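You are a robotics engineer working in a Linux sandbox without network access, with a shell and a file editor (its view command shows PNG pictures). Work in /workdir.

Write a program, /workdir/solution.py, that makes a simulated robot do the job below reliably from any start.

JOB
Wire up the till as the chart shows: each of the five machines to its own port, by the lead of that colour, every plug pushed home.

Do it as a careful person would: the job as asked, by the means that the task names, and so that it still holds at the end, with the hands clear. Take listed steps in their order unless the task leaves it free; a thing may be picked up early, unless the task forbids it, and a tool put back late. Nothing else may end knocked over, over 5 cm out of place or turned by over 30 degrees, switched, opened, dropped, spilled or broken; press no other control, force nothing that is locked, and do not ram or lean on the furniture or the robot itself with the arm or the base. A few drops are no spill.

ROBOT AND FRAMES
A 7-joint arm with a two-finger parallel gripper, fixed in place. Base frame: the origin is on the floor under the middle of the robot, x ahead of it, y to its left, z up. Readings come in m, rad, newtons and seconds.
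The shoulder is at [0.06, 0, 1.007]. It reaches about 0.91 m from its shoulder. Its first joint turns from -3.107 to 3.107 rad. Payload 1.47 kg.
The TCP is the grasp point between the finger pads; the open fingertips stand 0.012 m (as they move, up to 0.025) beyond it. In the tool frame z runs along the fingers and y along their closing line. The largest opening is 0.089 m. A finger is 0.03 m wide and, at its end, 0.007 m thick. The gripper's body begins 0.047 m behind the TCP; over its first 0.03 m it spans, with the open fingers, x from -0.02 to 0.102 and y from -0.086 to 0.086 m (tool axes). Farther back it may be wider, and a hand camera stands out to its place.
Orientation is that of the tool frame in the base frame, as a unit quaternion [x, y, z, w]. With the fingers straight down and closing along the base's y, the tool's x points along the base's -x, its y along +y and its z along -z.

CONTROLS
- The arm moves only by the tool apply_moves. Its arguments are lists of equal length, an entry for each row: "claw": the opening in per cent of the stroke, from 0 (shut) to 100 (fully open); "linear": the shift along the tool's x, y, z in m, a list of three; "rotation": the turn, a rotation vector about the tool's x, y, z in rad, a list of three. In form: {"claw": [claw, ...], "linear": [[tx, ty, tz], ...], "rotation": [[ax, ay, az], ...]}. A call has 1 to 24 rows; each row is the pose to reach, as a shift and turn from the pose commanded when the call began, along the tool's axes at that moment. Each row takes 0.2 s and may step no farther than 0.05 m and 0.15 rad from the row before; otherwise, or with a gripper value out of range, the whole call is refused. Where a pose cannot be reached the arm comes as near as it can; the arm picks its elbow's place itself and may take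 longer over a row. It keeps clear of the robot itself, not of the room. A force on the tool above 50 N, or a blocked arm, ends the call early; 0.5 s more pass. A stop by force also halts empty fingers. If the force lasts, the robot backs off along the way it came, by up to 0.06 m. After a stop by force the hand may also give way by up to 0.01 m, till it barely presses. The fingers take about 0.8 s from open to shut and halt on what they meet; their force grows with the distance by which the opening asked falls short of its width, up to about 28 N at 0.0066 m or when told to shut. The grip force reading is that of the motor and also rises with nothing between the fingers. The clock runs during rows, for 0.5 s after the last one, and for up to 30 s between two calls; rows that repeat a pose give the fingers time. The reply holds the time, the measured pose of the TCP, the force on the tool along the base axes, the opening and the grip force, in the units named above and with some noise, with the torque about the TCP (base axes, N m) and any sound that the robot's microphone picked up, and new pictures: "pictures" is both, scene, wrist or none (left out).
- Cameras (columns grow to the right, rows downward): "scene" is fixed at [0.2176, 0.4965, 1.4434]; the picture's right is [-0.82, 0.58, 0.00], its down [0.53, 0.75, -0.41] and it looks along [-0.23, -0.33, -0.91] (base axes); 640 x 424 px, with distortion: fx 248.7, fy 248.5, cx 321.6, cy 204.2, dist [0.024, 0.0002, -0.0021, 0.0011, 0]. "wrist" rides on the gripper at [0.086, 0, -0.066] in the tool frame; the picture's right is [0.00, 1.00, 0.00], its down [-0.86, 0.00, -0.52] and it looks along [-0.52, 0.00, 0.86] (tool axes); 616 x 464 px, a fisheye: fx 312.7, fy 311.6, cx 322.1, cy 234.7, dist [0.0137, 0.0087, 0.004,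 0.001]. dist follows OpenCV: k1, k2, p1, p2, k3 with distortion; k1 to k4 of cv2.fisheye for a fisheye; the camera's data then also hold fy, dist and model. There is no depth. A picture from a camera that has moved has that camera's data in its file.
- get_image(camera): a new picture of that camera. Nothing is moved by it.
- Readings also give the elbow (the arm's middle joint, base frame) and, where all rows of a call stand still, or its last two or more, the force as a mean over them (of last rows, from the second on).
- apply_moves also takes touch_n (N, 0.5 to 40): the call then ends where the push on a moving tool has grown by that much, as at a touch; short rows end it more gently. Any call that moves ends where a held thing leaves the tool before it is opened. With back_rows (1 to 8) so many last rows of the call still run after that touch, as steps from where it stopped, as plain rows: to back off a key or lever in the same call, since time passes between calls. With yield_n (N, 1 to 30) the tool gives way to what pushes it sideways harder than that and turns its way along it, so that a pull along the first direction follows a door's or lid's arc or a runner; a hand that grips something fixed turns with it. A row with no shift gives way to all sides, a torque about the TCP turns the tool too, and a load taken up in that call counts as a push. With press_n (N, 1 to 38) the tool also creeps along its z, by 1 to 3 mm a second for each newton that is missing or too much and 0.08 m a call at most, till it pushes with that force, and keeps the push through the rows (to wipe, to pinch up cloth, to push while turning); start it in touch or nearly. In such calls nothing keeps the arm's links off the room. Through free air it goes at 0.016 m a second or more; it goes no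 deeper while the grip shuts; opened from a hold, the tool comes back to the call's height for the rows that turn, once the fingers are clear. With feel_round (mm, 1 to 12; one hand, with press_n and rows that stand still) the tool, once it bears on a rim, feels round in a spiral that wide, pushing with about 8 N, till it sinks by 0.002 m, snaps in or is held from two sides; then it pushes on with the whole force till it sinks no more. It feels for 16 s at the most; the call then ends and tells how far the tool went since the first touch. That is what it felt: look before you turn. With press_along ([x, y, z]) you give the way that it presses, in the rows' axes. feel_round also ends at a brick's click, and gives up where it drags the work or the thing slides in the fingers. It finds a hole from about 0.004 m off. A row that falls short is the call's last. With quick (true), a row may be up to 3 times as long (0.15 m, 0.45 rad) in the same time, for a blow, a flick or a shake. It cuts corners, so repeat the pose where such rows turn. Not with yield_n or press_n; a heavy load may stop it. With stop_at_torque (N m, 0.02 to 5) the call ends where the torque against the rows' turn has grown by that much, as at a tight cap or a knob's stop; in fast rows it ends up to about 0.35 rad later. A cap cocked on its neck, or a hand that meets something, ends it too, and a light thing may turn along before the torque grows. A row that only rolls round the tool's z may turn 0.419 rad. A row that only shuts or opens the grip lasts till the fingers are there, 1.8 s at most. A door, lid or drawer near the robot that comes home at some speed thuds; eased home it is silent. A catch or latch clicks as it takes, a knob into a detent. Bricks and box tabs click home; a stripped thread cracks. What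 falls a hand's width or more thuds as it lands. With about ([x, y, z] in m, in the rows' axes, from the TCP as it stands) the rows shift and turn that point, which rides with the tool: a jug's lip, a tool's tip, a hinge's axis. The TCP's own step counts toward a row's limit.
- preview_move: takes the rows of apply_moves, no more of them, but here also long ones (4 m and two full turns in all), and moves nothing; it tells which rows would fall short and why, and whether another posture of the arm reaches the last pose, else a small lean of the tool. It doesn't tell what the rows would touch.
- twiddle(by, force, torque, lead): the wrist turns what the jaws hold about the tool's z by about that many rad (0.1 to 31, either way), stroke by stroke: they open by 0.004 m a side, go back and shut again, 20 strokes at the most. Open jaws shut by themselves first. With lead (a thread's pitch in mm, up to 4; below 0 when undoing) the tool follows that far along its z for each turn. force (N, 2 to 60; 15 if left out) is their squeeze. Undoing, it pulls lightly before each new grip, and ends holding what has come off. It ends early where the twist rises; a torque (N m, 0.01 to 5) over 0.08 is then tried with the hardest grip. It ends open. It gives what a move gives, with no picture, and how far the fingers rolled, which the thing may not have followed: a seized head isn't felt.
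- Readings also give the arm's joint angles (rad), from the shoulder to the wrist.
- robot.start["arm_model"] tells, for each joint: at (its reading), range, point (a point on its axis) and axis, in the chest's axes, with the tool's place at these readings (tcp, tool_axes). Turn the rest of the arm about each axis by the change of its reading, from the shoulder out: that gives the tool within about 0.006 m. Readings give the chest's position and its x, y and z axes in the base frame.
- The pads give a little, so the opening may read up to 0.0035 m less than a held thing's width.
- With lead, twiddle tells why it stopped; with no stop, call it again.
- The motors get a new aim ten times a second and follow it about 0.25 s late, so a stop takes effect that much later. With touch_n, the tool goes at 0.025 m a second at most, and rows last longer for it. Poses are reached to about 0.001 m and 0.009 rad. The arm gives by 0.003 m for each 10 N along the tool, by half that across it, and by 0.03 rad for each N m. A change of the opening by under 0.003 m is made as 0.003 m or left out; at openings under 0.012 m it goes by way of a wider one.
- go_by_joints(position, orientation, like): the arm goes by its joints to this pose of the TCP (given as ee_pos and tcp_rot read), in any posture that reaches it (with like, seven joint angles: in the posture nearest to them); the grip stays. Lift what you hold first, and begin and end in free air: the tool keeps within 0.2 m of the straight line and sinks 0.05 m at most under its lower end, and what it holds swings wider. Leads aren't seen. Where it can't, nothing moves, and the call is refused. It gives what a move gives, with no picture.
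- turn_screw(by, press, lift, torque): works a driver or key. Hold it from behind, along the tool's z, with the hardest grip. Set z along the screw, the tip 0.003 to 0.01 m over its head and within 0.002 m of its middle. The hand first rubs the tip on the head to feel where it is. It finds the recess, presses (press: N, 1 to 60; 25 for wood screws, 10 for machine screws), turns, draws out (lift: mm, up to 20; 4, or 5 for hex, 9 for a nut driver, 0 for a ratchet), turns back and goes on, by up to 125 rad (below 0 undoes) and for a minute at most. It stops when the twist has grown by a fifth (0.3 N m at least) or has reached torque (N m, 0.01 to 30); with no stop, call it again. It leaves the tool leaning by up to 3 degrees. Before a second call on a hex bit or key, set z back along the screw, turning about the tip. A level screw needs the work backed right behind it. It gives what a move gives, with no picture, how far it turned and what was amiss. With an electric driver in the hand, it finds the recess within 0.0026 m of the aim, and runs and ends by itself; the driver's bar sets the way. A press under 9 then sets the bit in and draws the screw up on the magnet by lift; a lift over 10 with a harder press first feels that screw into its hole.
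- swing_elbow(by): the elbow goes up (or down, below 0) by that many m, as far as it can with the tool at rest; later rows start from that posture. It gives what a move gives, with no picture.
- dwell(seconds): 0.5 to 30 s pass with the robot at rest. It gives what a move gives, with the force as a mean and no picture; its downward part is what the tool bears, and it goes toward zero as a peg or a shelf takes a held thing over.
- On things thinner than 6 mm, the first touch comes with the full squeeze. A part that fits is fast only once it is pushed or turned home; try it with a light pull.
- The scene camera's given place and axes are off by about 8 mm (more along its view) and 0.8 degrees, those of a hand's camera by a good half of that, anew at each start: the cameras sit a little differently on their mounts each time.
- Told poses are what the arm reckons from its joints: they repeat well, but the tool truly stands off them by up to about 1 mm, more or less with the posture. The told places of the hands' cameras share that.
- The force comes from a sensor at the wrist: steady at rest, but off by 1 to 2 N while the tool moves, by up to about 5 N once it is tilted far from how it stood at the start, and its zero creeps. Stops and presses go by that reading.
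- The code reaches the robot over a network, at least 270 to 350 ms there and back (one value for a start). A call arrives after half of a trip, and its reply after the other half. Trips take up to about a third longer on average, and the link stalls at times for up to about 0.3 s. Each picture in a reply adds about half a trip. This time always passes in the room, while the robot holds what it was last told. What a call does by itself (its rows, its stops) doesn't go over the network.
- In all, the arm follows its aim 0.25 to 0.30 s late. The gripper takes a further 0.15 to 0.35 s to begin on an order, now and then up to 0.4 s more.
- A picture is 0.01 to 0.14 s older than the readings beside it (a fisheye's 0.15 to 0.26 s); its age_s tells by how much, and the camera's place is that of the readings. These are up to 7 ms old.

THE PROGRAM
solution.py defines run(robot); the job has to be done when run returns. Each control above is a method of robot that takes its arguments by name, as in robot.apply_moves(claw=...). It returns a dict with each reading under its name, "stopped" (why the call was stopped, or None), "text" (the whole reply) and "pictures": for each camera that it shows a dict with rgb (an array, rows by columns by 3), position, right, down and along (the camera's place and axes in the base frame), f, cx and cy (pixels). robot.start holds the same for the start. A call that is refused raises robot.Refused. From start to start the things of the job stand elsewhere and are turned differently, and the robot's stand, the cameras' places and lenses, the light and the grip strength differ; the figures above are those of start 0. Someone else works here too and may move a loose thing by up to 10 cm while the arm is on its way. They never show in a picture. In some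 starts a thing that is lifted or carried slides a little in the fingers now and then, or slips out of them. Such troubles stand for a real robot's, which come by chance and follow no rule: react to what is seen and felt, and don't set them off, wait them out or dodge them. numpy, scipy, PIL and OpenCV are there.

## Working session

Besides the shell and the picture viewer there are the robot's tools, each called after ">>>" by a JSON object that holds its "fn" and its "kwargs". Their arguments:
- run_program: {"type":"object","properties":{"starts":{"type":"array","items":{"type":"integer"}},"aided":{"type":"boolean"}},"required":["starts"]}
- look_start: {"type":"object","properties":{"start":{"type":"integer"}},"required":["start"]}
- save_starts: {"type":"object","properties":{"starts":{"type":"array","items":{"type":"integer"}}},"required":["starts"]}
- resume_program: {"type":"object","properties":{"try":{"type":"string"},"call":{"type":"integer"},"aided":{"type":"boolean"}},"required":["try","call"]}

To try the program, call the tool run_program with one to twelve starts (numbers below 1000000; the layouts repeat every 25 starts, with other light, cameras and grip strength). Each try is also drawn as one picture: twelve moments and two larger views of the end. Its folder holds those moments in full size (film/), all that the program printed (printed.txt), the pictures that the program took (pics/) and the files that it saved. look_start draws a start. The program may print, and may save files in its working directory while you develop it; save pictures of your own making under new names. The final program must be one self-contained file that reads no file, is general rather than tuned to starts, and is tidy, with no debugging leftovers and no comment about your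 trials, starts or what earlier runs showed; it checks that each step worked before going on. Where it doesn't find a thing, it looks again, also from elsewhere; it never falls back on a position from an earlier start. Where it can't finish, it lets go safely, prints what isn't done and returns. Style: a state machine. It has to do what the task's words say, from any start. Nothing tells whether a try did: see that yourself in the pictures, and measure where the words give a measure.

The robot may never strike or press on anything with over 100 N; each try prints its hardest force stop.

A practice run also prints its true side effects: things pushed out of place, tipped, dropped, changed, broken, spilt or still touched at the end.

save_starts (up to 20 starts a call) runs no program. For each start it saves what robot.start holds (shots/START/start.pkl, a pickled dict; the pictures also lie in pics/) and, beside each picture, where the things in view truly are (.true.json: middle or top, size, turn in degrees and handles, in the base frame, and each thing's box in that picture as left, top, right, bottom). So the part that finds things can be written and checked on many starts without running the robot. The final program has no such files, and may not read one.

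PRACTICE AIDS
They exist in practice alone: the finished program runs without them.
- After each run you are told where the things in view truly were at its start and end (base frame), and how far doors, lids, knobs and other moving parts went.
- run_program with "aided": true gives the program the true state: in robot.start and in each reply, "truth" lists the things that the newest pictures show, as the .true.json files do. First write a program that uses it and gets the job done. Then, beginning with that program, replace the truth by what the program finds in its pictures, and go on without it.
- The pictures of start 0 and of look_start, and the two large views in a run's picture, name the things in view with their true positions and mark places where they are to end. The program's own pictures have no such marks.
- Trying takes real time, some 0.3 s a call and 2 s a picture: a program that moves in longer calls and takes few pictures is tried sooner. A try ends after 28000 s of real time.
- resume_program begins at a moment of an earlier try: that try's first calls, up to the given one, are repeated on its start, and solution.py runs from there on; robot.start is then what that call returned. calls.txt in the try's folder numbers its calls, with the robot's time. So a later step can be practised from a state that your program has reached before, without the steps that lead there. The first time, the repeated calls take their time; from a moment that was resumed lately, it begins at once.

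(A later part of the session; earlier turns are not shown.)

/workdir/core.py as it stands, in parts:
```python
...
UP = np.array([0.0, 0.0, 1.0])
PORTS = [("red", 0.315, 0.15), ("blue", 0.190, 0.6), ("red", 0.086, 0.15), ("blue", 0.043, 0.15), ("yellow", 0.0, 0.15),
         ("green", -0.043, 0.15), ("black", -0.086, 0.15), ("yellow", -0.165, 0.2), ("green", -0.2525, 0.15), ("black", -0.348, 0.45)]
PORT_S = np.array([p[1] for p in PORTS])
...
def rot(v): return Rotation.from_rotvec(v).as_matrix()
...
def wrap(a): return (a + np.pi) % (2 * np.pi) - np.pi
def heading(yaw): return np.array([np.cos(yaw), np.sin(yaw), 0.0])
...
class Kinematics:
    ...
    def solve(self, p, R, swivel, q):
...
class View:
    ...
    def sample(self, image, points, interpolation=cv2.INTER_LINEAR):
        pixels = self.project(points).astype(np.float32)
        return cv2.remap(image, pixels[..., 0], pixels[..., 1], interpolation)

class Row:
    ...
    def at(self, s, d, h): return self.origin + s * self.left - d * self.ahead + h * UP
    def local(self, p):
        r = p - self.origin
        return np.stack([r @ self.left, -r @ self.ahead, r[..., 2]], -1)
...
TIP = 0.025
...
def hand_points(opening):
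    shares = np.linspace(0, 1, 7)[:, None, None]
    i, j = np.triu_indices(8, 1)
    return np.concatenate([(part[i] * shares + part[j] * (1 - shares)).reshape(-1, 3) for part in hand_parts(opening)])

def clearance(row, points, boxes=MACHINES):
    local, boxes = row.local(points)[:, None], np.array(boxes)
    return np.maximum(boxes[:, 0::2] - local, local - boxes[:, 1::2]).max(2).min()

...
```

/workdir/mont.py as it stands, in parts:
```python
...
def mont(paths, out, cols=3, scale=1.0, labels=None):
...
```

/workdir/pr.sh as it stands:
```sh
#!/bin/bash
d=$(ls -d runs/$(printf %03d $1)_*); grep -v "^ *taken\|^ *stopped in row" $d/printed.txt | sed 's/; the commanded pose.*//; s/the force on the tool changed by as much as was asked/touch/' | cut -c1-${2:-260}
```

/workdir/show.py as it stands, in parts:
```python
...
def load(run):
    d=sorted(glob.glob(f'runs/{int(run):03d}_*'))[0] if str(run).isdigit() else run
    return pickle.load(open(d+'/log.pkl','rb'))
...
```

```bash
cd /workdir && ./pr.sh 9 230 | tail -62
```

```text
#43  t 81.4 [0.1183, 0.5863, 0.7675] F [-0.2, 0.4, 0.1] w 0.03 0.1 q7 1.84 sw 0  
#44 grip t 84.0 [0.1183, 0.5863, 0.7676] F [-0.23, 0.31, -0.03] w 0.0179 28.0 q7 1.84 sw 0 pic17 
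#45  t 88.0 [0.154, 0.6069, 0.7683] F [0.0, 0.2, -0.2] w 0.0179 27.9 q7 2.96 sw 13  
#46 look t 88.0 [0.154, 0.6069, 0.7683] F [0.0, 0.2, -0.2] w 0.0179 27.9 q7 2.96 sw 13 pic18 
   TRUE [('red', [-137, 192, 6], -102, 90, 0.752), ('red', [262, 133, 7], 35, 90, 0.753), ('blu', [-145, 51, 6], -92, 90, 0.752), ('blu', [201, 40, 6], 91, 90, 0.752), ('yel', [128, 201, 6], 87, 90, 0.752), ('yel', [-231, 225, 6],
#47 grip t 90.9 [0.1537, 0.6072, 0.7687] F [0.02, 0.11, -0.32] w 0.03 0.0 q7 2.96 sw 13  
#48  t 92.9 [0.154, 0.6071, 0.9193] F [0.0, 0.2, -0.2] w 0.03 0.0 q7 3.04 sw 11  
#49 look t 92.9 [0.154, 0.6071, 0.9193] F [0.0, 0.2, -0.2] w 0.03 0.0 q7 3.04 sw 11 pic19 
   TRUE [('red', [-137, 192, 6], -102, 90, 0.752), ('red', [268, 130, 6], 51, 90, 0.752), ('blu', [-145, 51, 6], -92, 90, 0.752), ('blu', [201, 40, 6], 91, 90, 0.752), ('yel', [128, 201, 6], 87, 90, 0.752), ('yel', [-231, 225, 6],
[[ 0.51  1.    1.41  1.52 -1.02  1.35 -2.86]
 [ 0.65  1.01  0.99  1.64 -1.    0.93 -2.85]
 [ 1.42  1.08  0.    0.89 -0.08  1.08 -2.47]]
#50 jump t 101.0 [0.1555, 0.6123, 0.9281] F [0.1, 0.1, -0.1] w 0.03 0.2 q7 -2.88 sw -56  
#51  t 102.9 [0.1553, 0.6119, 0.8069] F [0.2, 0.2, -0.2] w 0.03 0.1 q7 -2.81 sw -57  
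#52  t 104.2 [0.1554, 0.6118, 0.7737] F [0.0, 0.0, -0.3] w 0.03 0.1 q7 -2.77 sw -57  
#53  t 106.0 [0.1548, 0.6125, 0.7677] F [-0.2, -0.1, -0.5] w 0.03 0.1 q7 -2.79 sw -57  
#54 grip t 108.4 [0.1548, 0.6126, 0.7679] F [-0.07, 0.0, -0.33] w 0.0179 27.7 q7 -2.79 sw -57 pic20 
#55  t 111.6 [0.1596, 0.6962, 0.7993] F [0.2, 0.2, -0.2] w 0.0179 27.9 q7 -2.06 sw -52  
#56 look t 111.6 [0.1596, 0.6962, 0.7993] F [0.2, 0.2, -0.2] w 0.0179 27.9 q7 -2.06 sw -52 pic21 
   TRUE [('red', [-38, 194, 6], -88, 90, 0.752), ('red', [316, 64, 38], 0, 90, 0.784), ('blu', [-145, 51, 6], -92, 90, 0.752), ('blu', [201, 40, 6], 91, 90, 0.752), ('yel', [128, 201, 6], 87, 90, 0.752), ('yel', [-231, 225, 6], -9
#57  t 113.9 [0.1819, 0.7179, 0.7993] F [0.0, -0.1, -0.2] w 0.0179 27.9 q7 -2.18 sw -53  
#58 touch t 116.0 [0.1877, 0.724, 0.7999] F [-0.3, -0.1, 0.2] w 0.0179 27.4 q7 -2.22 sw -53  STOP stopped in row 6: touch
adv 0.008875812923401446
#59 look t 116.0 [0.1877, 0.724, 0.7999] F [-0.3, -0.1, 0.2] w 0.0179 27.4 q7 -2.22 sw -53 pic22 
   TRUE [('red', [-24, 194, 6], -91, 90, 0.752), ('red', [315, 25, 38], 0, 90, 0.784), ('blu', [-145, 51, 6], -92, 90, 0.752), ('blu', [201, 40, 6], 91, 90, 0.752), ('yel', [128, 201, 6], 87, 90, 0.752), ('yel', [-231, 225, 6], -9
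#60 grip t 118.5 [0.1888, 0.7262, 0.8002] F [-2.07, -3.88, 1.33] w 0.0179 27.8 q7 -2.24 sw -53  
adv 5 [ 0.00053317 -0.0112086   0.0005841 ]
#61 grip t 120.5 [0.1888, 0.7263, 0.8002] F [-3.27, -7.74, 2.04] w 0.0179 27.6 q7 -2.25 sw -53  
adv 8 [ 0.00060394 -0.01127925  0.0005841 ]
#62 grip t 122.6 [0.189, 0.7265, 0.8003] F [-4.49, -11.56, 3.08] w 0.0179 28.0 q7 -2.26 sw -53  
adv 12 [ 0.00060418 -0.0115621   0.0006841 ]
#63 grip t 124.6 [0.1906, 0.7283, 0.8004] F [-6.12, -15.28, 4.72] w 0.0179 27.7 q7 -2.29 sw -53  
adv 16 [ 0.00074764 -0.01396614  0.0007841 ]
#64 grip t 126.0 [0.1936, 0.7313, 0.8004] F [-5.19, -13.5, 4.63] w 0.0179 28.2 q7 -2.34 sw -51  
       out of reach, approached as far as the arm can: row 3 (row 3: the arm is stretched; short by 0.0 m and 0.0 rad)
       heard: snap
adv 20 [ 0.00075124 -0.01820878  0.0007841 ]
#65 grip t 127.1 [0.1936, 0.7313, 0.8004] F [-5.5, -13.8, 3.6] w 0.0179 28.1 q7 -2.36 sw 126  
       out of reach, approached as far as the arm can: row 1 (row 1: the arm is stretched; short by 0.0 m and 0.0 rad)
adv 25 [ 0.00075124 -0.01820878  0.0007841 ]
#66 look t 127.1 [0.1936, 0.7313, 0.8004] F [-5.5, -13.8, 3.6] w 0.0179 28.1 q7 -2.36 sw 126 pic23 
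   TRUE [('red', [-25, 194, 6], -91, 90, 0.752), ('red', [316, 16, 38], 0, 89, 0.785), ('blu', [-145, 51, 6], -92, 90, 0.752), ('blu', [201, 40, 6], 91, 90, 0.752), ('yel', [128, 201, 6], 87, 90, 0.752), ('yel', [-231, 225, 6], -9
#67 pull t 129.4 [0.1936, 0.7313, 0.8004] F [-5.66, -13.95, 3.6] w 0.0179 28.1 q7 -2.36 sw 126  
adv [ 0.00075124 -0.01820878  0.0007841 ]
#68 pull t 131.0 [0.1936, 0.7312, 0.8004] F [-3.83, -6.9, 2.26] w 0.0179 28.3 q7 -2.32 sw -52  
adv [ 0.00068047 -0.01813813  0.0007841 ]
#69 pull t 132.6 [0.1937, 0.731, 0.8003] F [-2.97, -3.66, 0.96] w 0.0179 27.9 q7 -2.30 sw -52  
adv [ 0.00046828 -0.0180676   0.0006841 ]
#70 pull t 134.2 [0.1937, 0.731, 0.8002] F [-2.12, -0.51, 0.22] w 0.0179 28.3 q7 -2.29 sw -52  
adv [ 0.00046828 -0.0180676   0.0005841 ]
#71 pull t 135.9 [0.1937, 0.731, 0.8002] F [-2.23, -0.21, 0.1] w 0.0179 27.4 q7 -2.29 sw -52  
adv [ 0.00046828 -0.0180676   0.0005841 ]
#72 pull t 137.5 [0.1937, 0.7309, 0.8001] F [-1.44, 2.32, -0.24] w 0.0179 27.7 q7 -2.29 sw -52  
adv [ 0.00039751 -0.01799695  0.0004841 ]
#73 pull t 139.2 [0.1937, 0.7308, 0.8001] F [-0.59, 4.89, -0.98] w 0.0179 28.1 q7 -2.28 sw -52  
adv [ 0.00032674 -0.0179263   0.0004841 ]
#74 pull t 140.8 [0.1936, 0.7305, 0.8] F [0.64, 7.55, -1.87] w 0.0179 28.3 q7 -2.27 sw -52  
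adv [ 0.00018508 -0.01764357  0.0003841 ]
#75 pull t 142.5 [0.1934, 0.7298, 0.7998] F [1.97, 8.37, -2.41] w 0.0179 27.4 q7 -2.26 sw -52  
adv [-0.00016902 -0.01700748  0.0001841 ]
#76 look t 142.5 [0.1934, 0.7298, 0.7998] F [1.97, 8.37, -2.41] w 0.0179 27.4 q7 -2.26 sw -52 pic24 
   TRUE [('red', [-24, 194, 6], -91, 90, 0.752), ('red', [315, 16, 38], 0, 90, 0.784), ('blu', [-145, 51, 6], -92, 90, 0.752), ('blu', [201, 40, 6], 91, 90, 0.752), ('yel', [128, 201, 6], 87, 90, 0.752), ('yel', [-231, 225, 6], -9
```

View /workdir/start0/pics/000_scene.png

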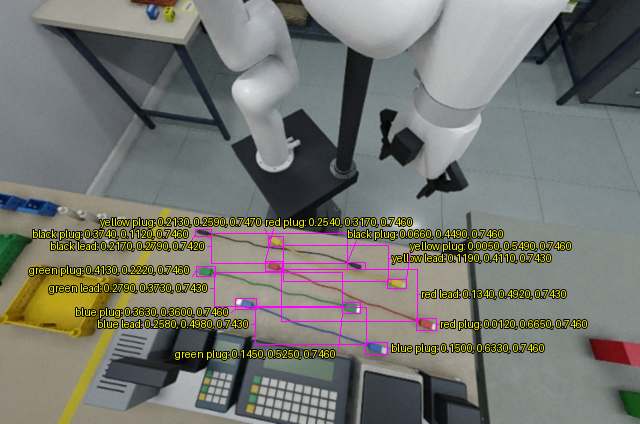

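View /workdir/start0/pics/000_wrist.png

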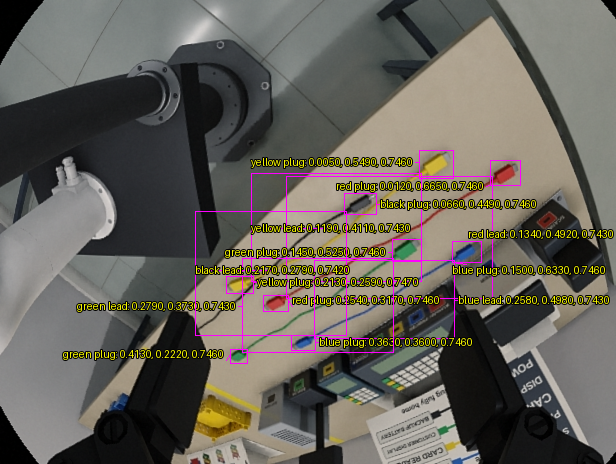

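```bash
cd /workdir && ls shots/0 shots/0/pics && cat mont.py && cat > lay.py <<'E'
import pickle,json,glob,numpy as np
exec(open('core.py').read())
rows=pickle.load(open('rows.pkl','rb'))
print(type(rows), rows[0])
for st in range(25):
    T={}
    for f in glob.glob(f'shots/{st}/pics/*.true.json'):
        J=json.load(open(f))
        J=J if isinstance(J,list) else J.get('things',J)
        for t in J:
            if 'plug' in t['name']: T[(t['name'],tuple(t['centre']))]=t
    if st==0: print(list(T.values())[0])
E
python lay.py
```

```text
shots/0:
pics
start.pkl

shots/0/pics:
000_scene.json
000_scene.png
000_scene.true.json
000_wrist.json
000_wrist.png
000_wrist.true.json
import sys, cv2, numpy as np
def mont(paths, out, cols=3, scale=1.0, labels=None):
    ims=[cv2.imread(p) if isinstance(p,str) else p for p in paths]
    ims=[cv2.resize(i,None,fx=scale,fy=scale,interpolation=cv2.INTER_AREA if scale<1 else cv2.INTER_CUBIC) if scale!=1 else i.copy() for i in ims]
    h=max(i.shape[0] for i in ims); w=max(i.shape[1] for i in ims)
    rows=(len(ims)+cols-1)//cols
    M=np.zeros((rows*h,cols*w,3),np.uint8)
    for k,i in enumerate(ims):
        if labels: cv2.putText(i,str(labels[k]),(4,16),0,0.55,(0,255,255),2)
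        M[k//cols*h:k//cols*h+i.shape[0],k%cols*w:k%cols*w+i.shape[1]]=i
    cv2.imwrite(out,M)
if __name__=='__main__':
    mont(sys.argv[4:],sys.argv[1],int(sys.argv[2]),float(sys.argv[3]),[p.split('/')[-1][:12] for p in sys.argv[4:]])
<class 'dict'> (np.float64(7.491277739595397), array([0.29903879, 0.52573395]), np.float64(0.7833401502003966))
{'name': 'red plug', 'centre': [0.254, 0.317, 0.746], 'size': [0.018, 0.012, 0.049], 'yaw': -146.0, 'tilt': 90, 'foot_top_z': [0.74, 0.752], 'box': [265, 261, 282, 271]}
```

```bash
cd /workdir && cat > lay.py <<'E'
import pickle,json,glob,numpy as np
exec(open('core.py').read())
from mont import mont
rows=pickle.load(open('rows.pkl','rb'))
def truth(st):
    T={}
    for f in glob.glob(f'shots/{st}/pics/*.true.json'):
        J=json.load(open(f))
        for t in J:
            if 'plug' in t['name']: T[(t['name'],tuple(t['centre']))]=t
    return list(T.values())
if __name__=='__main__':
  ims=[]
  for st in range(25):
    _,o,y=rows[st]; row=Row(*o,0.74,y)
    out=[]
    for t in sorted(truth(st),key=lambda t:(t['name'],row.left@t['centre'])):
        l=row.local(np.array(t['centre']))*1000
        out.append('%s(%d,%d,%d%s)'%(t['name'][:3],l[0],l[1],np.degrees(wrap(np.radians(t['yaw']+90)-row.yaw)),'' if t['foot_top_z'][1]<0.7535 else '^%d'%((t['foot_top_z'][1]-0.752)*1000)))
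    b=row.local(np.array([0.06,0,0]))
    print(st,'sh(%d,%d)'%(b[0]*1000,b[1]*1000),' '.join(out))
    S=pickle.load(open(f'shots/{st}/start.pkl','rb'))
    v=View(S['pictures']['wrist'])
    s,d=np.meshgrid(np.arange(0.45,-0.47,-0.002),np.arange(-0.04,0.34,0.002))
    ims.append(v.sample(v.rgb,row.at(s[...,None],d[...,None],0.005))[...,::-1])
  mont(ims,'v/a.png',4,1.0,list(range(25)))
E
python lay.py
```

```text
Traceback (most recent call last):
  File "/workdir/lay.py", line 17, in <module>
    for t in sorted(truth(st),key=lambda t:(t['name'],row.left@t['centre'])):
                    ~~~~~^^^^
  File "/workdir/lay.py", line 10, in truth
    if 'plug' in t['name']: T[(t['name'],tuple(t['centre']))]=t
                 ~^^^^^^^^
TypeError: string indices must be integers, not 'str'
```

View /workdir/v/a.png

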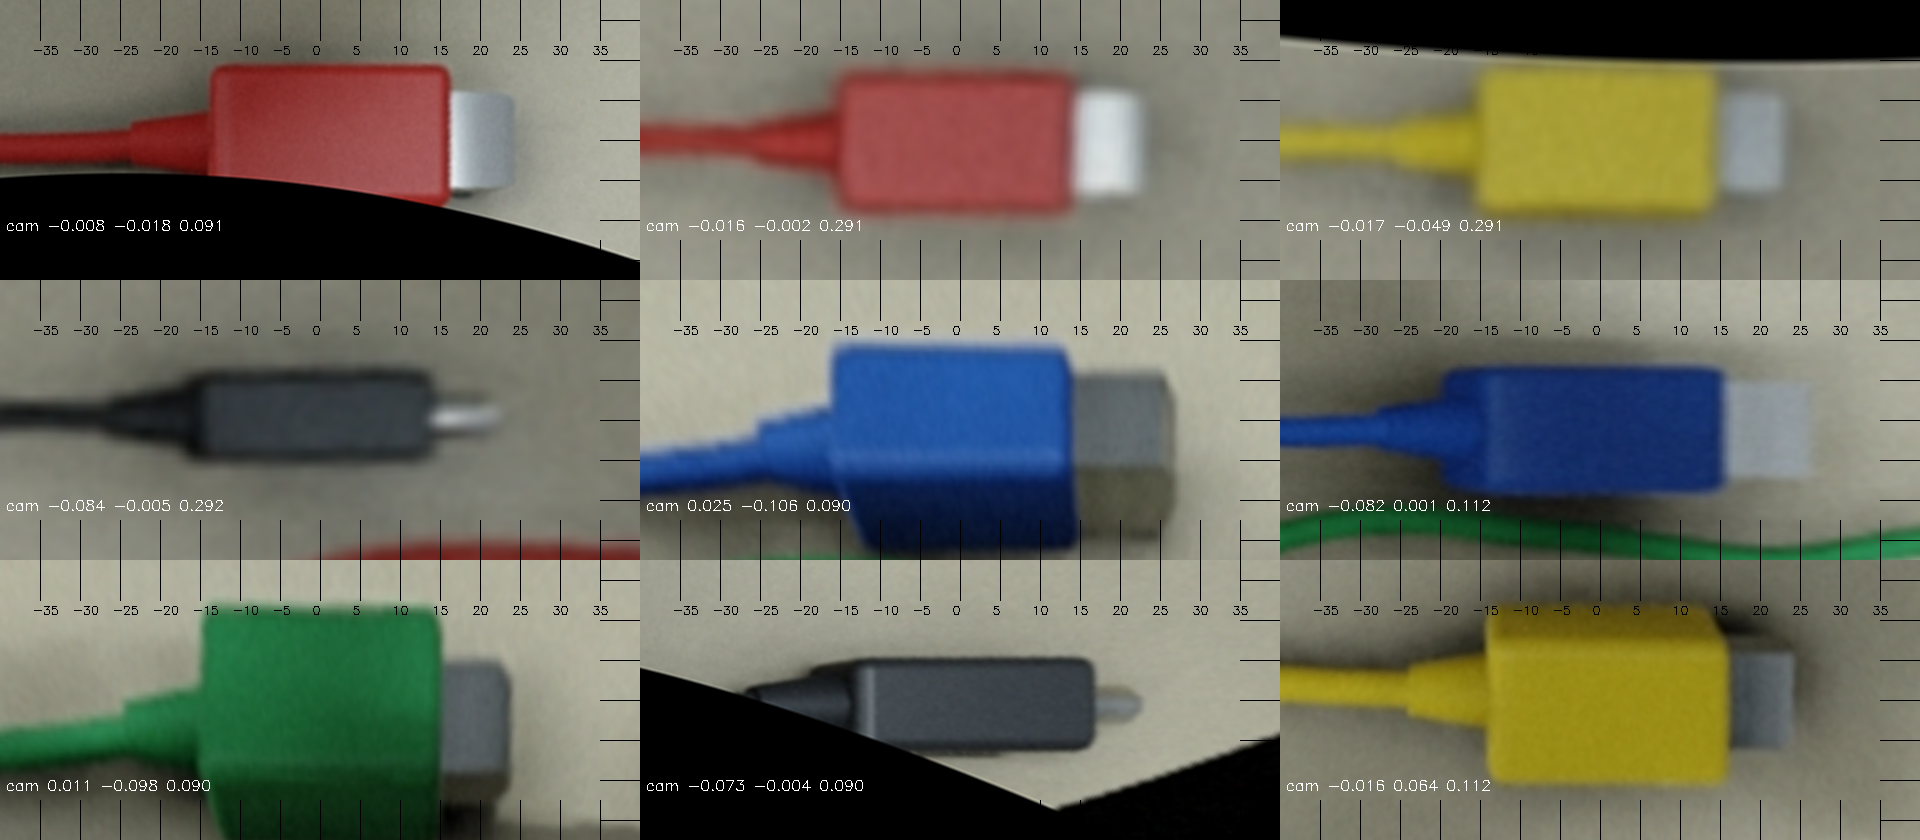

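```bash
cd /workdir && sed -i "s/        J=json.load(open(f))$/        J=json.load(open(f)); J=J if isinstance(J,list) else J['things']/" lay.py && python lay.py
```

```text
0 sh(-203,540) bla(-346,238,-92) bla(110,219,79) blu(-162,71,-96) blu(181,29,83) gre(-295,133,-89) gre(108,109,86) red(-116,179,-100) red(301,105,80) yel(-128,249,-108^2) yel(223,191,83)
1 sh(-115,588) bla(-397,68,-75) bla(45,179,105^2) blu(-113,91,-109) blu(222,30,93) gre(-296,47,-96) gre(104,65,86) red(-119,171,-93) red(302,136,84) yel(-207,172,-76) yel(149,209,97)
2 sh(-159,633) bla(-391,216,-89) bla(63,219,87) blu(-31,32,-86) blu(312,51,93) gre(-221,85,-83) gre(181,125,96) red(-65,158,-91) red(358,142,88) yel(-136,263,-114) yel(197,183,102)
3 sh(4,578) bla(-392,118,-103) bla(59,112,80) blu(-86,28,-67) blu(252,81,90) gre(-177,139,-93) gre(206,25,77) red(-105,149,-84) red(317,182,93) yel(-128,216,-96) yel(226,165,81^4)
4 sh(-108,588) bla(-322,156,-96) bla(132,106,83) blu(-64,113,-103) blu(274,51,86) gre(-290,105,-97) gre(108,28,82) red(-170,37,-91) red(244,109,97) yel(-50,262,-91) yel(309,252,88)
5 sh(-153,591) bla(-280,211,-102) bla(165,112,77) blu(-153,82,-90) blu(191,78,89) gre(-303,91,-96) gre(99,54,84) red(-175,135,-78) red(212,147,44) yel(-57,266,-94) yel(300,234,85)
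6 sh(-48,583) bla(-405,96,-79) bla(45,179,102^2) blu(-34,69,-85) blu(310,97,94) gre(-296,80,-86) gre(108,104,93) red(-102,175,-93) red(321,147,86) yel(-98,239,-96) yel(259,198,83)
7 sh(-118,637) bla(-241,187,-91) bla(216,177,88) blu(-178,43,-91) blu(167,33,88) gre(-380,101,-89) gre(24,107,90) red(-170,155,-91) red(253,144,88) yel(-152,215,-87) yel(206,232,92)
8 sh(-106,586) bla(-288,117,-102) bla(158,23,77) blu(-92,24,-86) blu(245,85,88) gre(-226,168,-97) gre(175,114,82) red(-66,167,-86) red(355,195,93) yel(-272,243,-91) yel(87,233,88)
9 sh(-161,637) bla(-287,235,-94) bla(167,202,84) blu(-17,48,-80) blu(322,109,99) gre(-213,145,-93) gre(191,122,86) red(-97,167,-83) red(322,211,97) yel(-107,233,-88) yel(252,247,91)
10 sh(-160,544) bla(-390,230,-91) bla(66,214,88) blu(-197,87,-90^2) blu(148,69,85) gre(-354,151,-105) gre(36,44,74) red(-162,173,-81) red(257,237,99) yel(-191,255,-93) yel(166,245,90)
11 sh(-168,568) bla(-343,167,-86) bla(112,200,93) blu(-43,70,-89) blu(302,76,90) gre(-255,79,-87) gre(149,99,92) red(-177,157,-85) red(245,193,94) yel(-116,223,-87) yel(243,240,92)
12 sh(-117,632) bla(-272,253,-88) bla(184,269,91) blu(-81,74,-93) blu(264,54,86) gre(-270,95,-99) gre(128,28,80) red(-134,166,-98) red(284,106,81) yel(-236,217,-88) yel(122,228,91)
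13 sh(-156,538) bla(-275,148,-98) bla(168,41,78^2) blu(-29,30,-80) blu(310,89,99) gre(-202,64,-83) gre(196,121,88) red(-80,140,-85) red(343,173,94) yel(-133,221,-93) yel(226,202,86)
14 sh(-17,628) bla(-359,144,-103) bla(85,41,84) blu(-48,22,-85) blu(296,48,94) gre(-233,164,-96) gre(167,109,76) red(-133,47,-68) red(276,158,103) yel(-120,229,-92) yel(238,214,87)
15 sh(-68,581) bla(-292,124,-81) bla(160,191,98) blu(-52,25,-77) blu(291,59,92) gre(-196,26,-80) gre(193,126,104) red(-123,86,-68) red(282,104,115) yel(-258,230,-87) yel(100,243,92)
16 sh(-146,637) bla(-416,187,-86) bla(39,213,93) blu(-189,92,-83) blu(153,63,90) gre(-339,148,-97) gre(62,118,94) red(-132,48,-77) red(281,142,102) yel(-130,218,-84) yel(227,254,95)
17 sh(-99,644) bla(-443,177,-99) bla(7,101,80) blu(-69,32,-83) blu(274,72,96) gre(-173,143,-91) gre(231,138,89) red(-106,152,-86^5) red(316,180,93) yel(-260,262,-95) yel(98,230,84)
18 sh(-52,631) bla(-263,204,-82) bla(186,187,100) blu(-191,67,-100^2) blu(151,24,83) gre(-264,38,-80) gre(134,103,99) red(-54,157,-91) red(369,144,88) yel(-242,151,-90) yel(99,245,101)
19 sh(-108,532) bla(-351,160,-92) bla(93,89,60^2) blu(-44,47,-86) blu(299,71,93) gre(-215,170,-95) gre(186,127,89) red(-187,54,-83) red(207,195,98) yel(-262,253,-95) yel(95,219,84)
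20 sh(-173,570) bla(-364,231,-93) bla(93,202,86) blu(-179,43,-85) blu(165,73,94) gre(-270,90,-84) gre(132,128,95) red(-94,164,-92) red(329,145,87) yel(-67,242,-86) yel(291,264,93)
21 sh(-6,582) bla(-385,246,-98) bla(66,171,81) blu(-161,58,-94) blu(149,167,130) gre(-252,142,-94) gre(139,47,64) red(-135,155,-88) red(271,120,109) yel(-124,237,-86) yel(234,259,93)
22 sh(-102,631) bla(-249,160,-89) bla(206,182,91) blu(-144,31,-92) blu(200,17,87) gre(-220,45,-80) gre(178,110,99) red(-133,186,-100) red(278,176,103) yel(-229,219,-94) yel(128,192,86)
23 sh(-152,590) bla(-350,202,-81) bla(98,270,98) blu(-180,50,-88) blu(165,64,91) gre(-242,155,-94) gre(161,129,85) red(-178,169,-91) red(245,161,88) yel(-152,269,-91) yel(202,255,103)
24 sh(-53,587) bla(-237,63,-82) bla(213,135,98) blu(-61,17,-67^2) blu(273,98,99) gre(-372,53,-80) gre(27,118,99) red(-145,47,-90) red(278,34,89) yel(-195,262,-89) yel(165,266,90)
```

View /workdir/v/a.png

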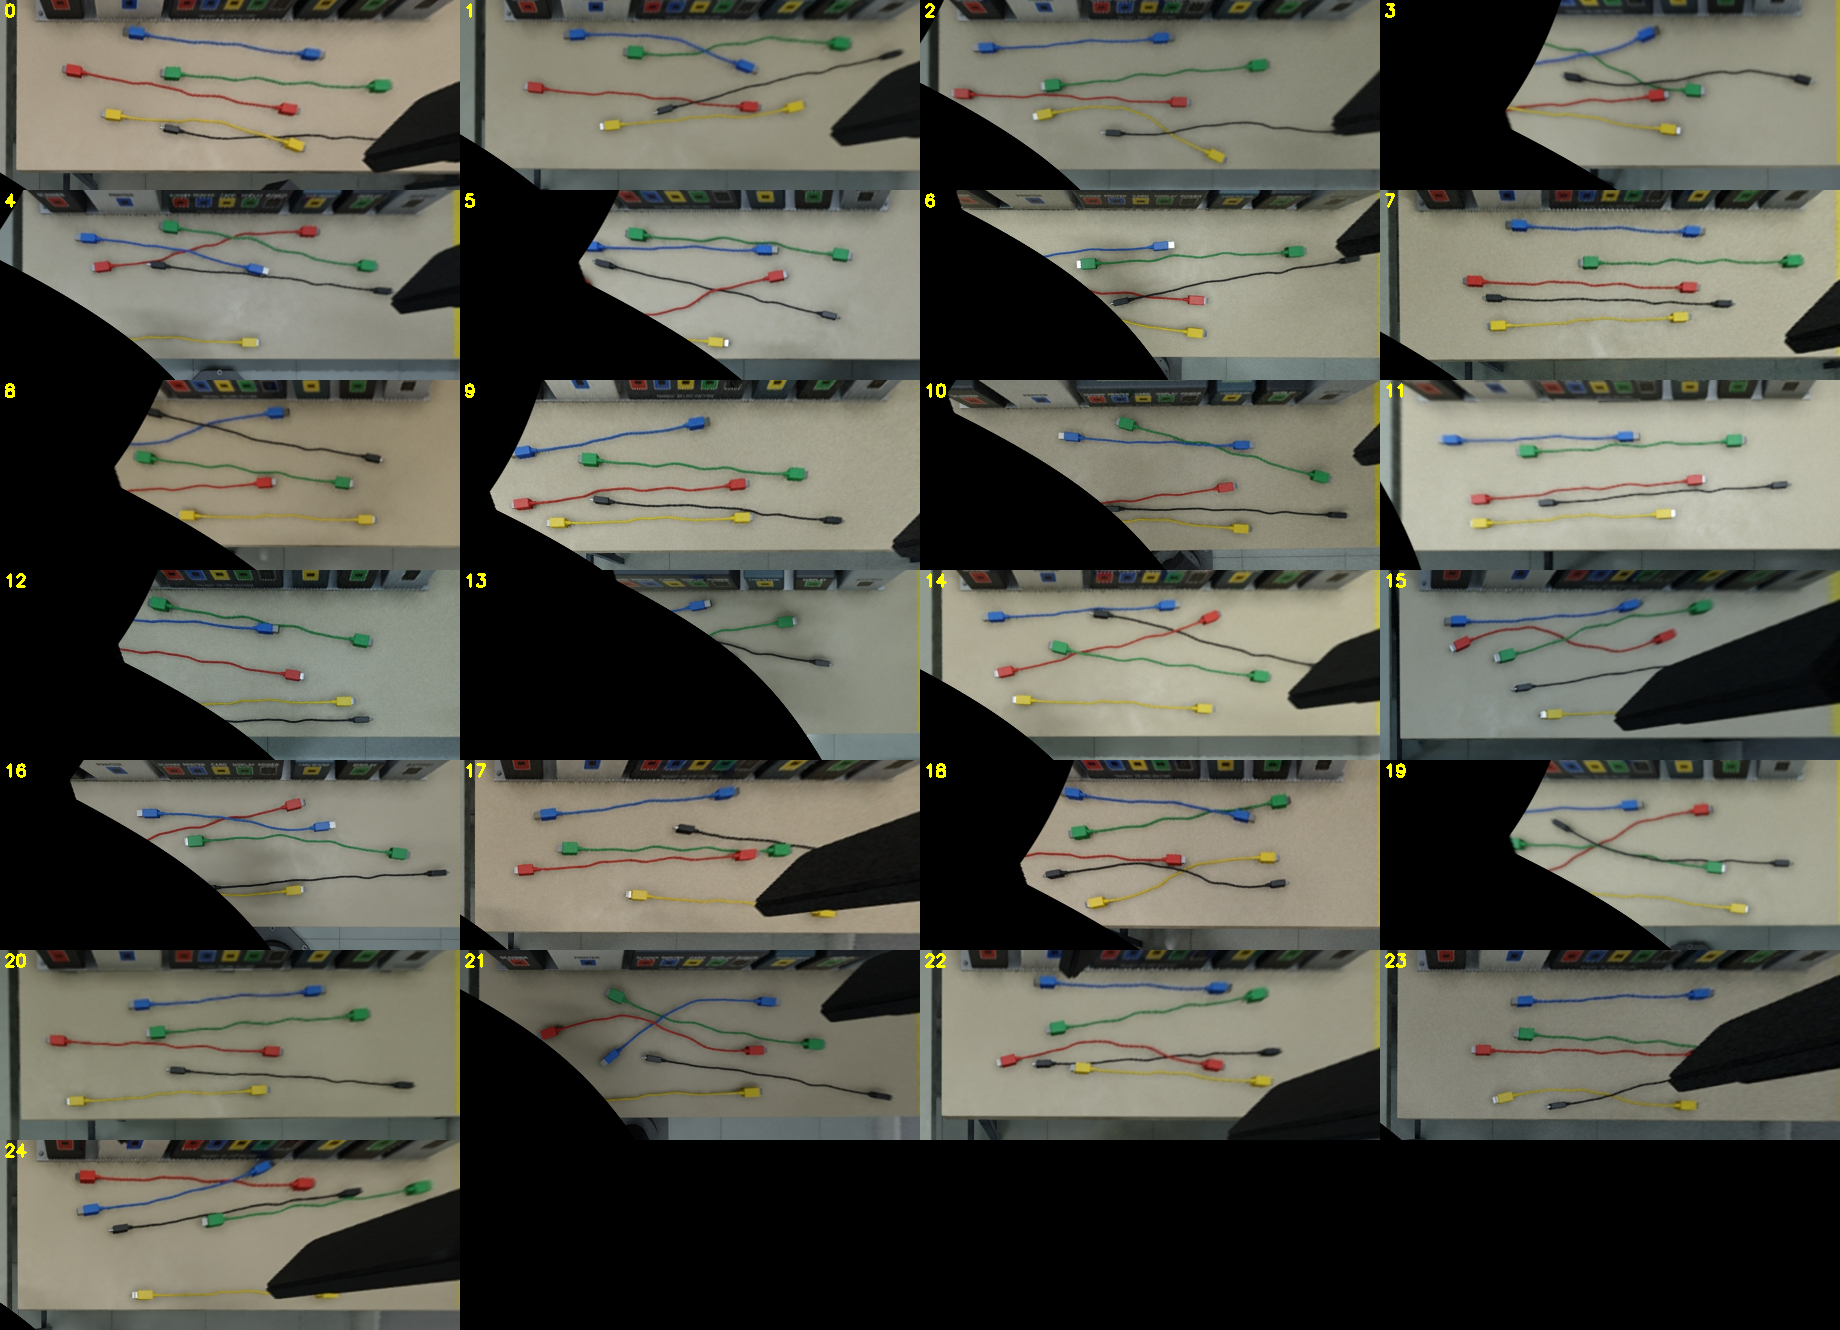

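```bash
cd /workdir && cat > t8.py <<'E'
from lay import *
def fw(yaw,lean=0,roll=0):
    a=heading(yaw); z=-UP*np.cos(lean)+a*np.sin(lean); x=a*np.cos(lean)+UP*np.sin(lean)
    return rot(a*roll)@np.stack([x,np.cross(z,x),z],1)
def tcp(c,yaw,lean,low=0.005):
    R=fw(yaw,lean); a=heading(yaw)
    F=R@[0.015,0,TIP]; C=R@[-0.015,0,TIP]
    return c+a*(0.010-F@a)+UP*(-low-C[2]),R
row=Row(0,0,0,0)
for i,(col,s,_) in enumerate(PORTS):
    out=[]
    for lean in np.arange(0.1,0.71,0.1):
        p,R=tcp(row.at(s,0.015,0.038),0,lean)
        P=p+hand_points(0.03)@R.T
        out.append(round(1000*clearance(row,P[P[:,2]>0.07])))
    print(i,col,out)
LE=[0.55,0.4,0.25,0.25,0.25,0.25,0.25,0.25,0.3,0.4]
for st in (0,2,3,9,10,14,17,19,20,22):
    _,o,y=rows[st]; row=Row(*o,0.74,y)
    S=pickle.load(open(f'shots/{st}/start.pkl','rb')); K=Kinematics(S)
    def ik(p,R,yaw):
        b=np.arctan2(*(p-K.points[0])[1::-1]); return K.solve(p,R,0.0,[b,0.5,0,1.8,0,0.8,wrap(b-yaw)])
    def f(q): return 'X' if q is None else '%.1f/%.1f/%.1f'%(q[3],q[5],q[6])
    print(st,'ins',[f(ik(*tcp(row.at(PORT_S[i],0.015,0.038),y,LE[i]),y)) for i in (0,1,4,9)],
      'draw',[f(ik(*tcp(row.at(s,d,0.1),y+yw,l),y+yw)) for s,d,yw,l in ((0.48,0.25,1.7,0.55),(0.42,0.25,1.7,0.4),(-0.45,0.25,-1.7,0.4))],
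      'near',[f(ik(*tcp(row.at(s,0.28,0.006),y+yw,l),y+yw)) for s,yw,l in ((-0.15,-1.57,0.25),(0.0,1.57,0.25),(-0.1,0,0.25))])
    def cam(s,d,h,yaw,lean):
        R=fw(y+yaw,lean); p=row.at(s,d,h)-R@[0.086,0,-0.066]; return f(ik(p,R,y+yaw))
    print('    look',[cam(*a) for a in ((0.2,0.15,0.3,0,0.55),(-0.2,0.15,0.3,0,0.55),(-0.15,0.15,0.3,0,0.3),(-0.15,0.28,0.22,0,0.55),(-0.15,0.25,0.22,0,0.3),(-0.2,0.12,0.2,0,0.9),(0.2,0.12,0.2,0,0.9))])
print(K.limits)
E
python t8.py
```

```text
0 red [-24, -15, -8, -1, 7, 14, 19]
1 blue [-7, 0, 7, 12, 17, 18, 20]
2 red [0, 8, 13, 16, 17, 18, 20]
3 blue [8, 10, 13, 16, 17, 18, 20]
4 yellow [8, 10, 13, 16, 17, 18, 20]
5 green [8, 10, 13, 16, 17, 18, 20]
6 black [8, 10, 13, 16, 17, 18, 20]
7 yellow [8, 10, 13, 16, 17, 18, 20]
8 green [-20, -12, -3, 7, 17, 18, 20]
9 black [-3, 4, 11, 16, 17, 18, 20]
0 ins ['1.4/0.7/1.4', '1.8/0.5/1.1', '2.1/0.4/0.6', '2.3/0.2/-0.8'] draw ['1.5/0.6/-1.0', '1.6/0.6/-0.9', '2.7/0.6/1.7'] near ['2.9/0.5/2.3', '2.8/0.3/-1.7', '3.1/0.1/1.1']
    look ['2.2/0.7/1.5', '3.0/0.4/0.0', '2.8/0.8/0.2', 'X', 'X', '3.0/-1.0/0.0', '2.1/0.7/2.3']
2 ins ['1.2/0.7/1.2', '1.5/0.5/0.9', '1.8/0.5/0.4', '1.9/0.3/-0.7'] draw ['1.4/0.7/-1.2', '1.5/0.7/-1.1', '2.3/0.7/1.7'] near ['2.6/0.5/2.2', '2.6/0.4/-1.8', '2.9/0.0/0.6']
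    look ['2.1/0.6/1.3', '2.7/0.2/-0.3', '2.5/0.7/0.0', 'X', '3.0/0.5/0.0', '2.6/-0.8/0.0', '2.0/0.5/2.2']
3 ins ['1.9/0.3/1.4', '2.1/0.2/0.8', '2.1/0.4/-0.0', '1.8/0.5/-1.0'] draw ['2.1/0.5/-1.6', '2.2/0.6/-1.4', '2.1/0.6/1.3'] near ['2.8/0.4/1.8', '2.8/0.5/-2.2', '3.0/0.1/-1.0']
    look ['2.6/0.4/1.1', '2.6/0.4/-1.1', '2.6/0.7/-0.6', 'X', '3.0/0.6/-0.8', '2.4/0.5/-2.6', '2.4/0.5/2.6']
9 ins ['1.1/0.7/1.2', '1.5/0.5/0.9', '1.8/0.5/0.4', '1.9/0.3/-0.6'] draw ['1.3/0.7/-1.2', '1.5/0.7/-1.1', '2.3/0.7/1.7'] near ['2.6/0.5/2.2', '2.6/0.4/-1.8', '2.8/0.0/0.6']
    look ['2.1/0.6/1.3', '2.7/0.2/-0.2', '2.5/0.6/0.0', 'X', '3.0/0.4/0.1', '2.6/-0.8/0.0', '2.0/0.5/2.2']
10 ins ['1.5/0.6/1.4', '1.9/0.4/1.1', '2.2/0.4/0.5', '2.2/0.2/-0.9'] draw ['1.7/0.5/-1.1', '1.8/0.6/-1.0', '2.6/0.6/1.6'] near ['2.9/0.5/2.2', '2.9/0.3/-1.8', 'X']
    look ['2.3/0.7/1.5', '3.0/0.4/-0.3', '2.8/0.8/0.0', 'X', 'X', '2.9/-1.0/-0.0', '2.2/0.6/2.3']
14 ins ['1.7/0.4/1.2', '1.9/0.3/0.7', '1.9/0.4/0.0', '1.6/0.5/-0.9'] draw ['1.9/0.6/-1.5', '2.0/0.6/-1.4', '2.0/0.6/1.4'] near ['2.6/0.4/1.9', '2.6/0.5/-2.1', '2.8/0.1/-0.8']
    look ['2.4/0.4/1.1', '2.5/0.4/-1.0', '2.5/0.7/-0.5', '3.0/0.2/-1.3', '2.9/0.5/-0.7', '2.3/0.4/-2.6', '2.3/0.4/2.5']
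17 ins ['1.4/0.5/1.2', '1.7/0.5/0.8', '1.8/0.5/0.2', '1.7/0.4/-0.7'] draw ['1.6/0.6/-1.3', '1.7/0.7/-1.2', '2.2/0.7/1.5'] near ['2.6/0.5/2.0', '2.6/0.5/-1.9', '2.9/0.0/-0.0']
    look ['2.2/0.5/1.2', '2.6/0.3/-0.6', '2.5/0.6/-0.2', 'X', '2.9/0.4/-0.3', '2.3/0.3/-2.8', '2.1/0.5/2.3']
19 ins ['1.8/0.5/1.5', '2.1/0.3/1.1', '2.3/0.3/0.4', '2.2/0.3/-1.1'] draw ['1.9/0.5/-1.3', '2.0/0.5/-1.1', '2.5/0.5/1.5'] near ['3.0/0.5/2.1', '3.0/0.4/-1.9', 'X']
    look ['2.5/0.6/1.4', '2.9/0.4/-0.6', '2.8/0.8/-0.2', 'X', 'X', '2.7/0.4/-2.8', '2.4/0.6/2.4']
20 ins ['1.4/0.6/1.3', '1.8/0.5/1.1', '2.1/0.4/0.5', '2.2/0.2/-0.8'] draw ['1.5/0.6/-1.1', '1.7/0.6/-1.0', '2.5/0.6/1.6'] near ['2.8/0.5/2.2', '2.8/0.3/-1.8', '3.0/0.0/0.9']
    look ['2.2/0.7/1.4', '2.9/0.3/-0.2', '2.7/0.7/0.1', 'X', 'X', '2.9/-0.9/-0.0', '2.1/0.6/2.3']
22 ins ['1.4/0.5/1.2', '1.7/0.4/0.8', '1.9/0.5/0.3', '1.8/0.4/-0.8'] draw ['1.6/0.6/-1.3', '1.8/0.7/-1.2', '2.2/0.7/1.6'] near ['2.6/0.5/2.0', '2.6/0.4/-1.9', '2.9/0.0/0.0']
    look ['2.2/0.5/1.2', '2.6/0.3/-0.6', '2.5/0.7/-0.2', 'X', '3.0/0.5/-0.2', '2.3/0.3/-2.8', '2.1/0.5/2.3']
[[-3.05433  3.05433]
 [-2.02458  2.05949]
 [-3.05433  3.05433]
 [-0.05236  3.15905]
 [-3.05433  3.05433]
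 [-1.65806  3.10669]
 [-3.05433  3.05433]]
```

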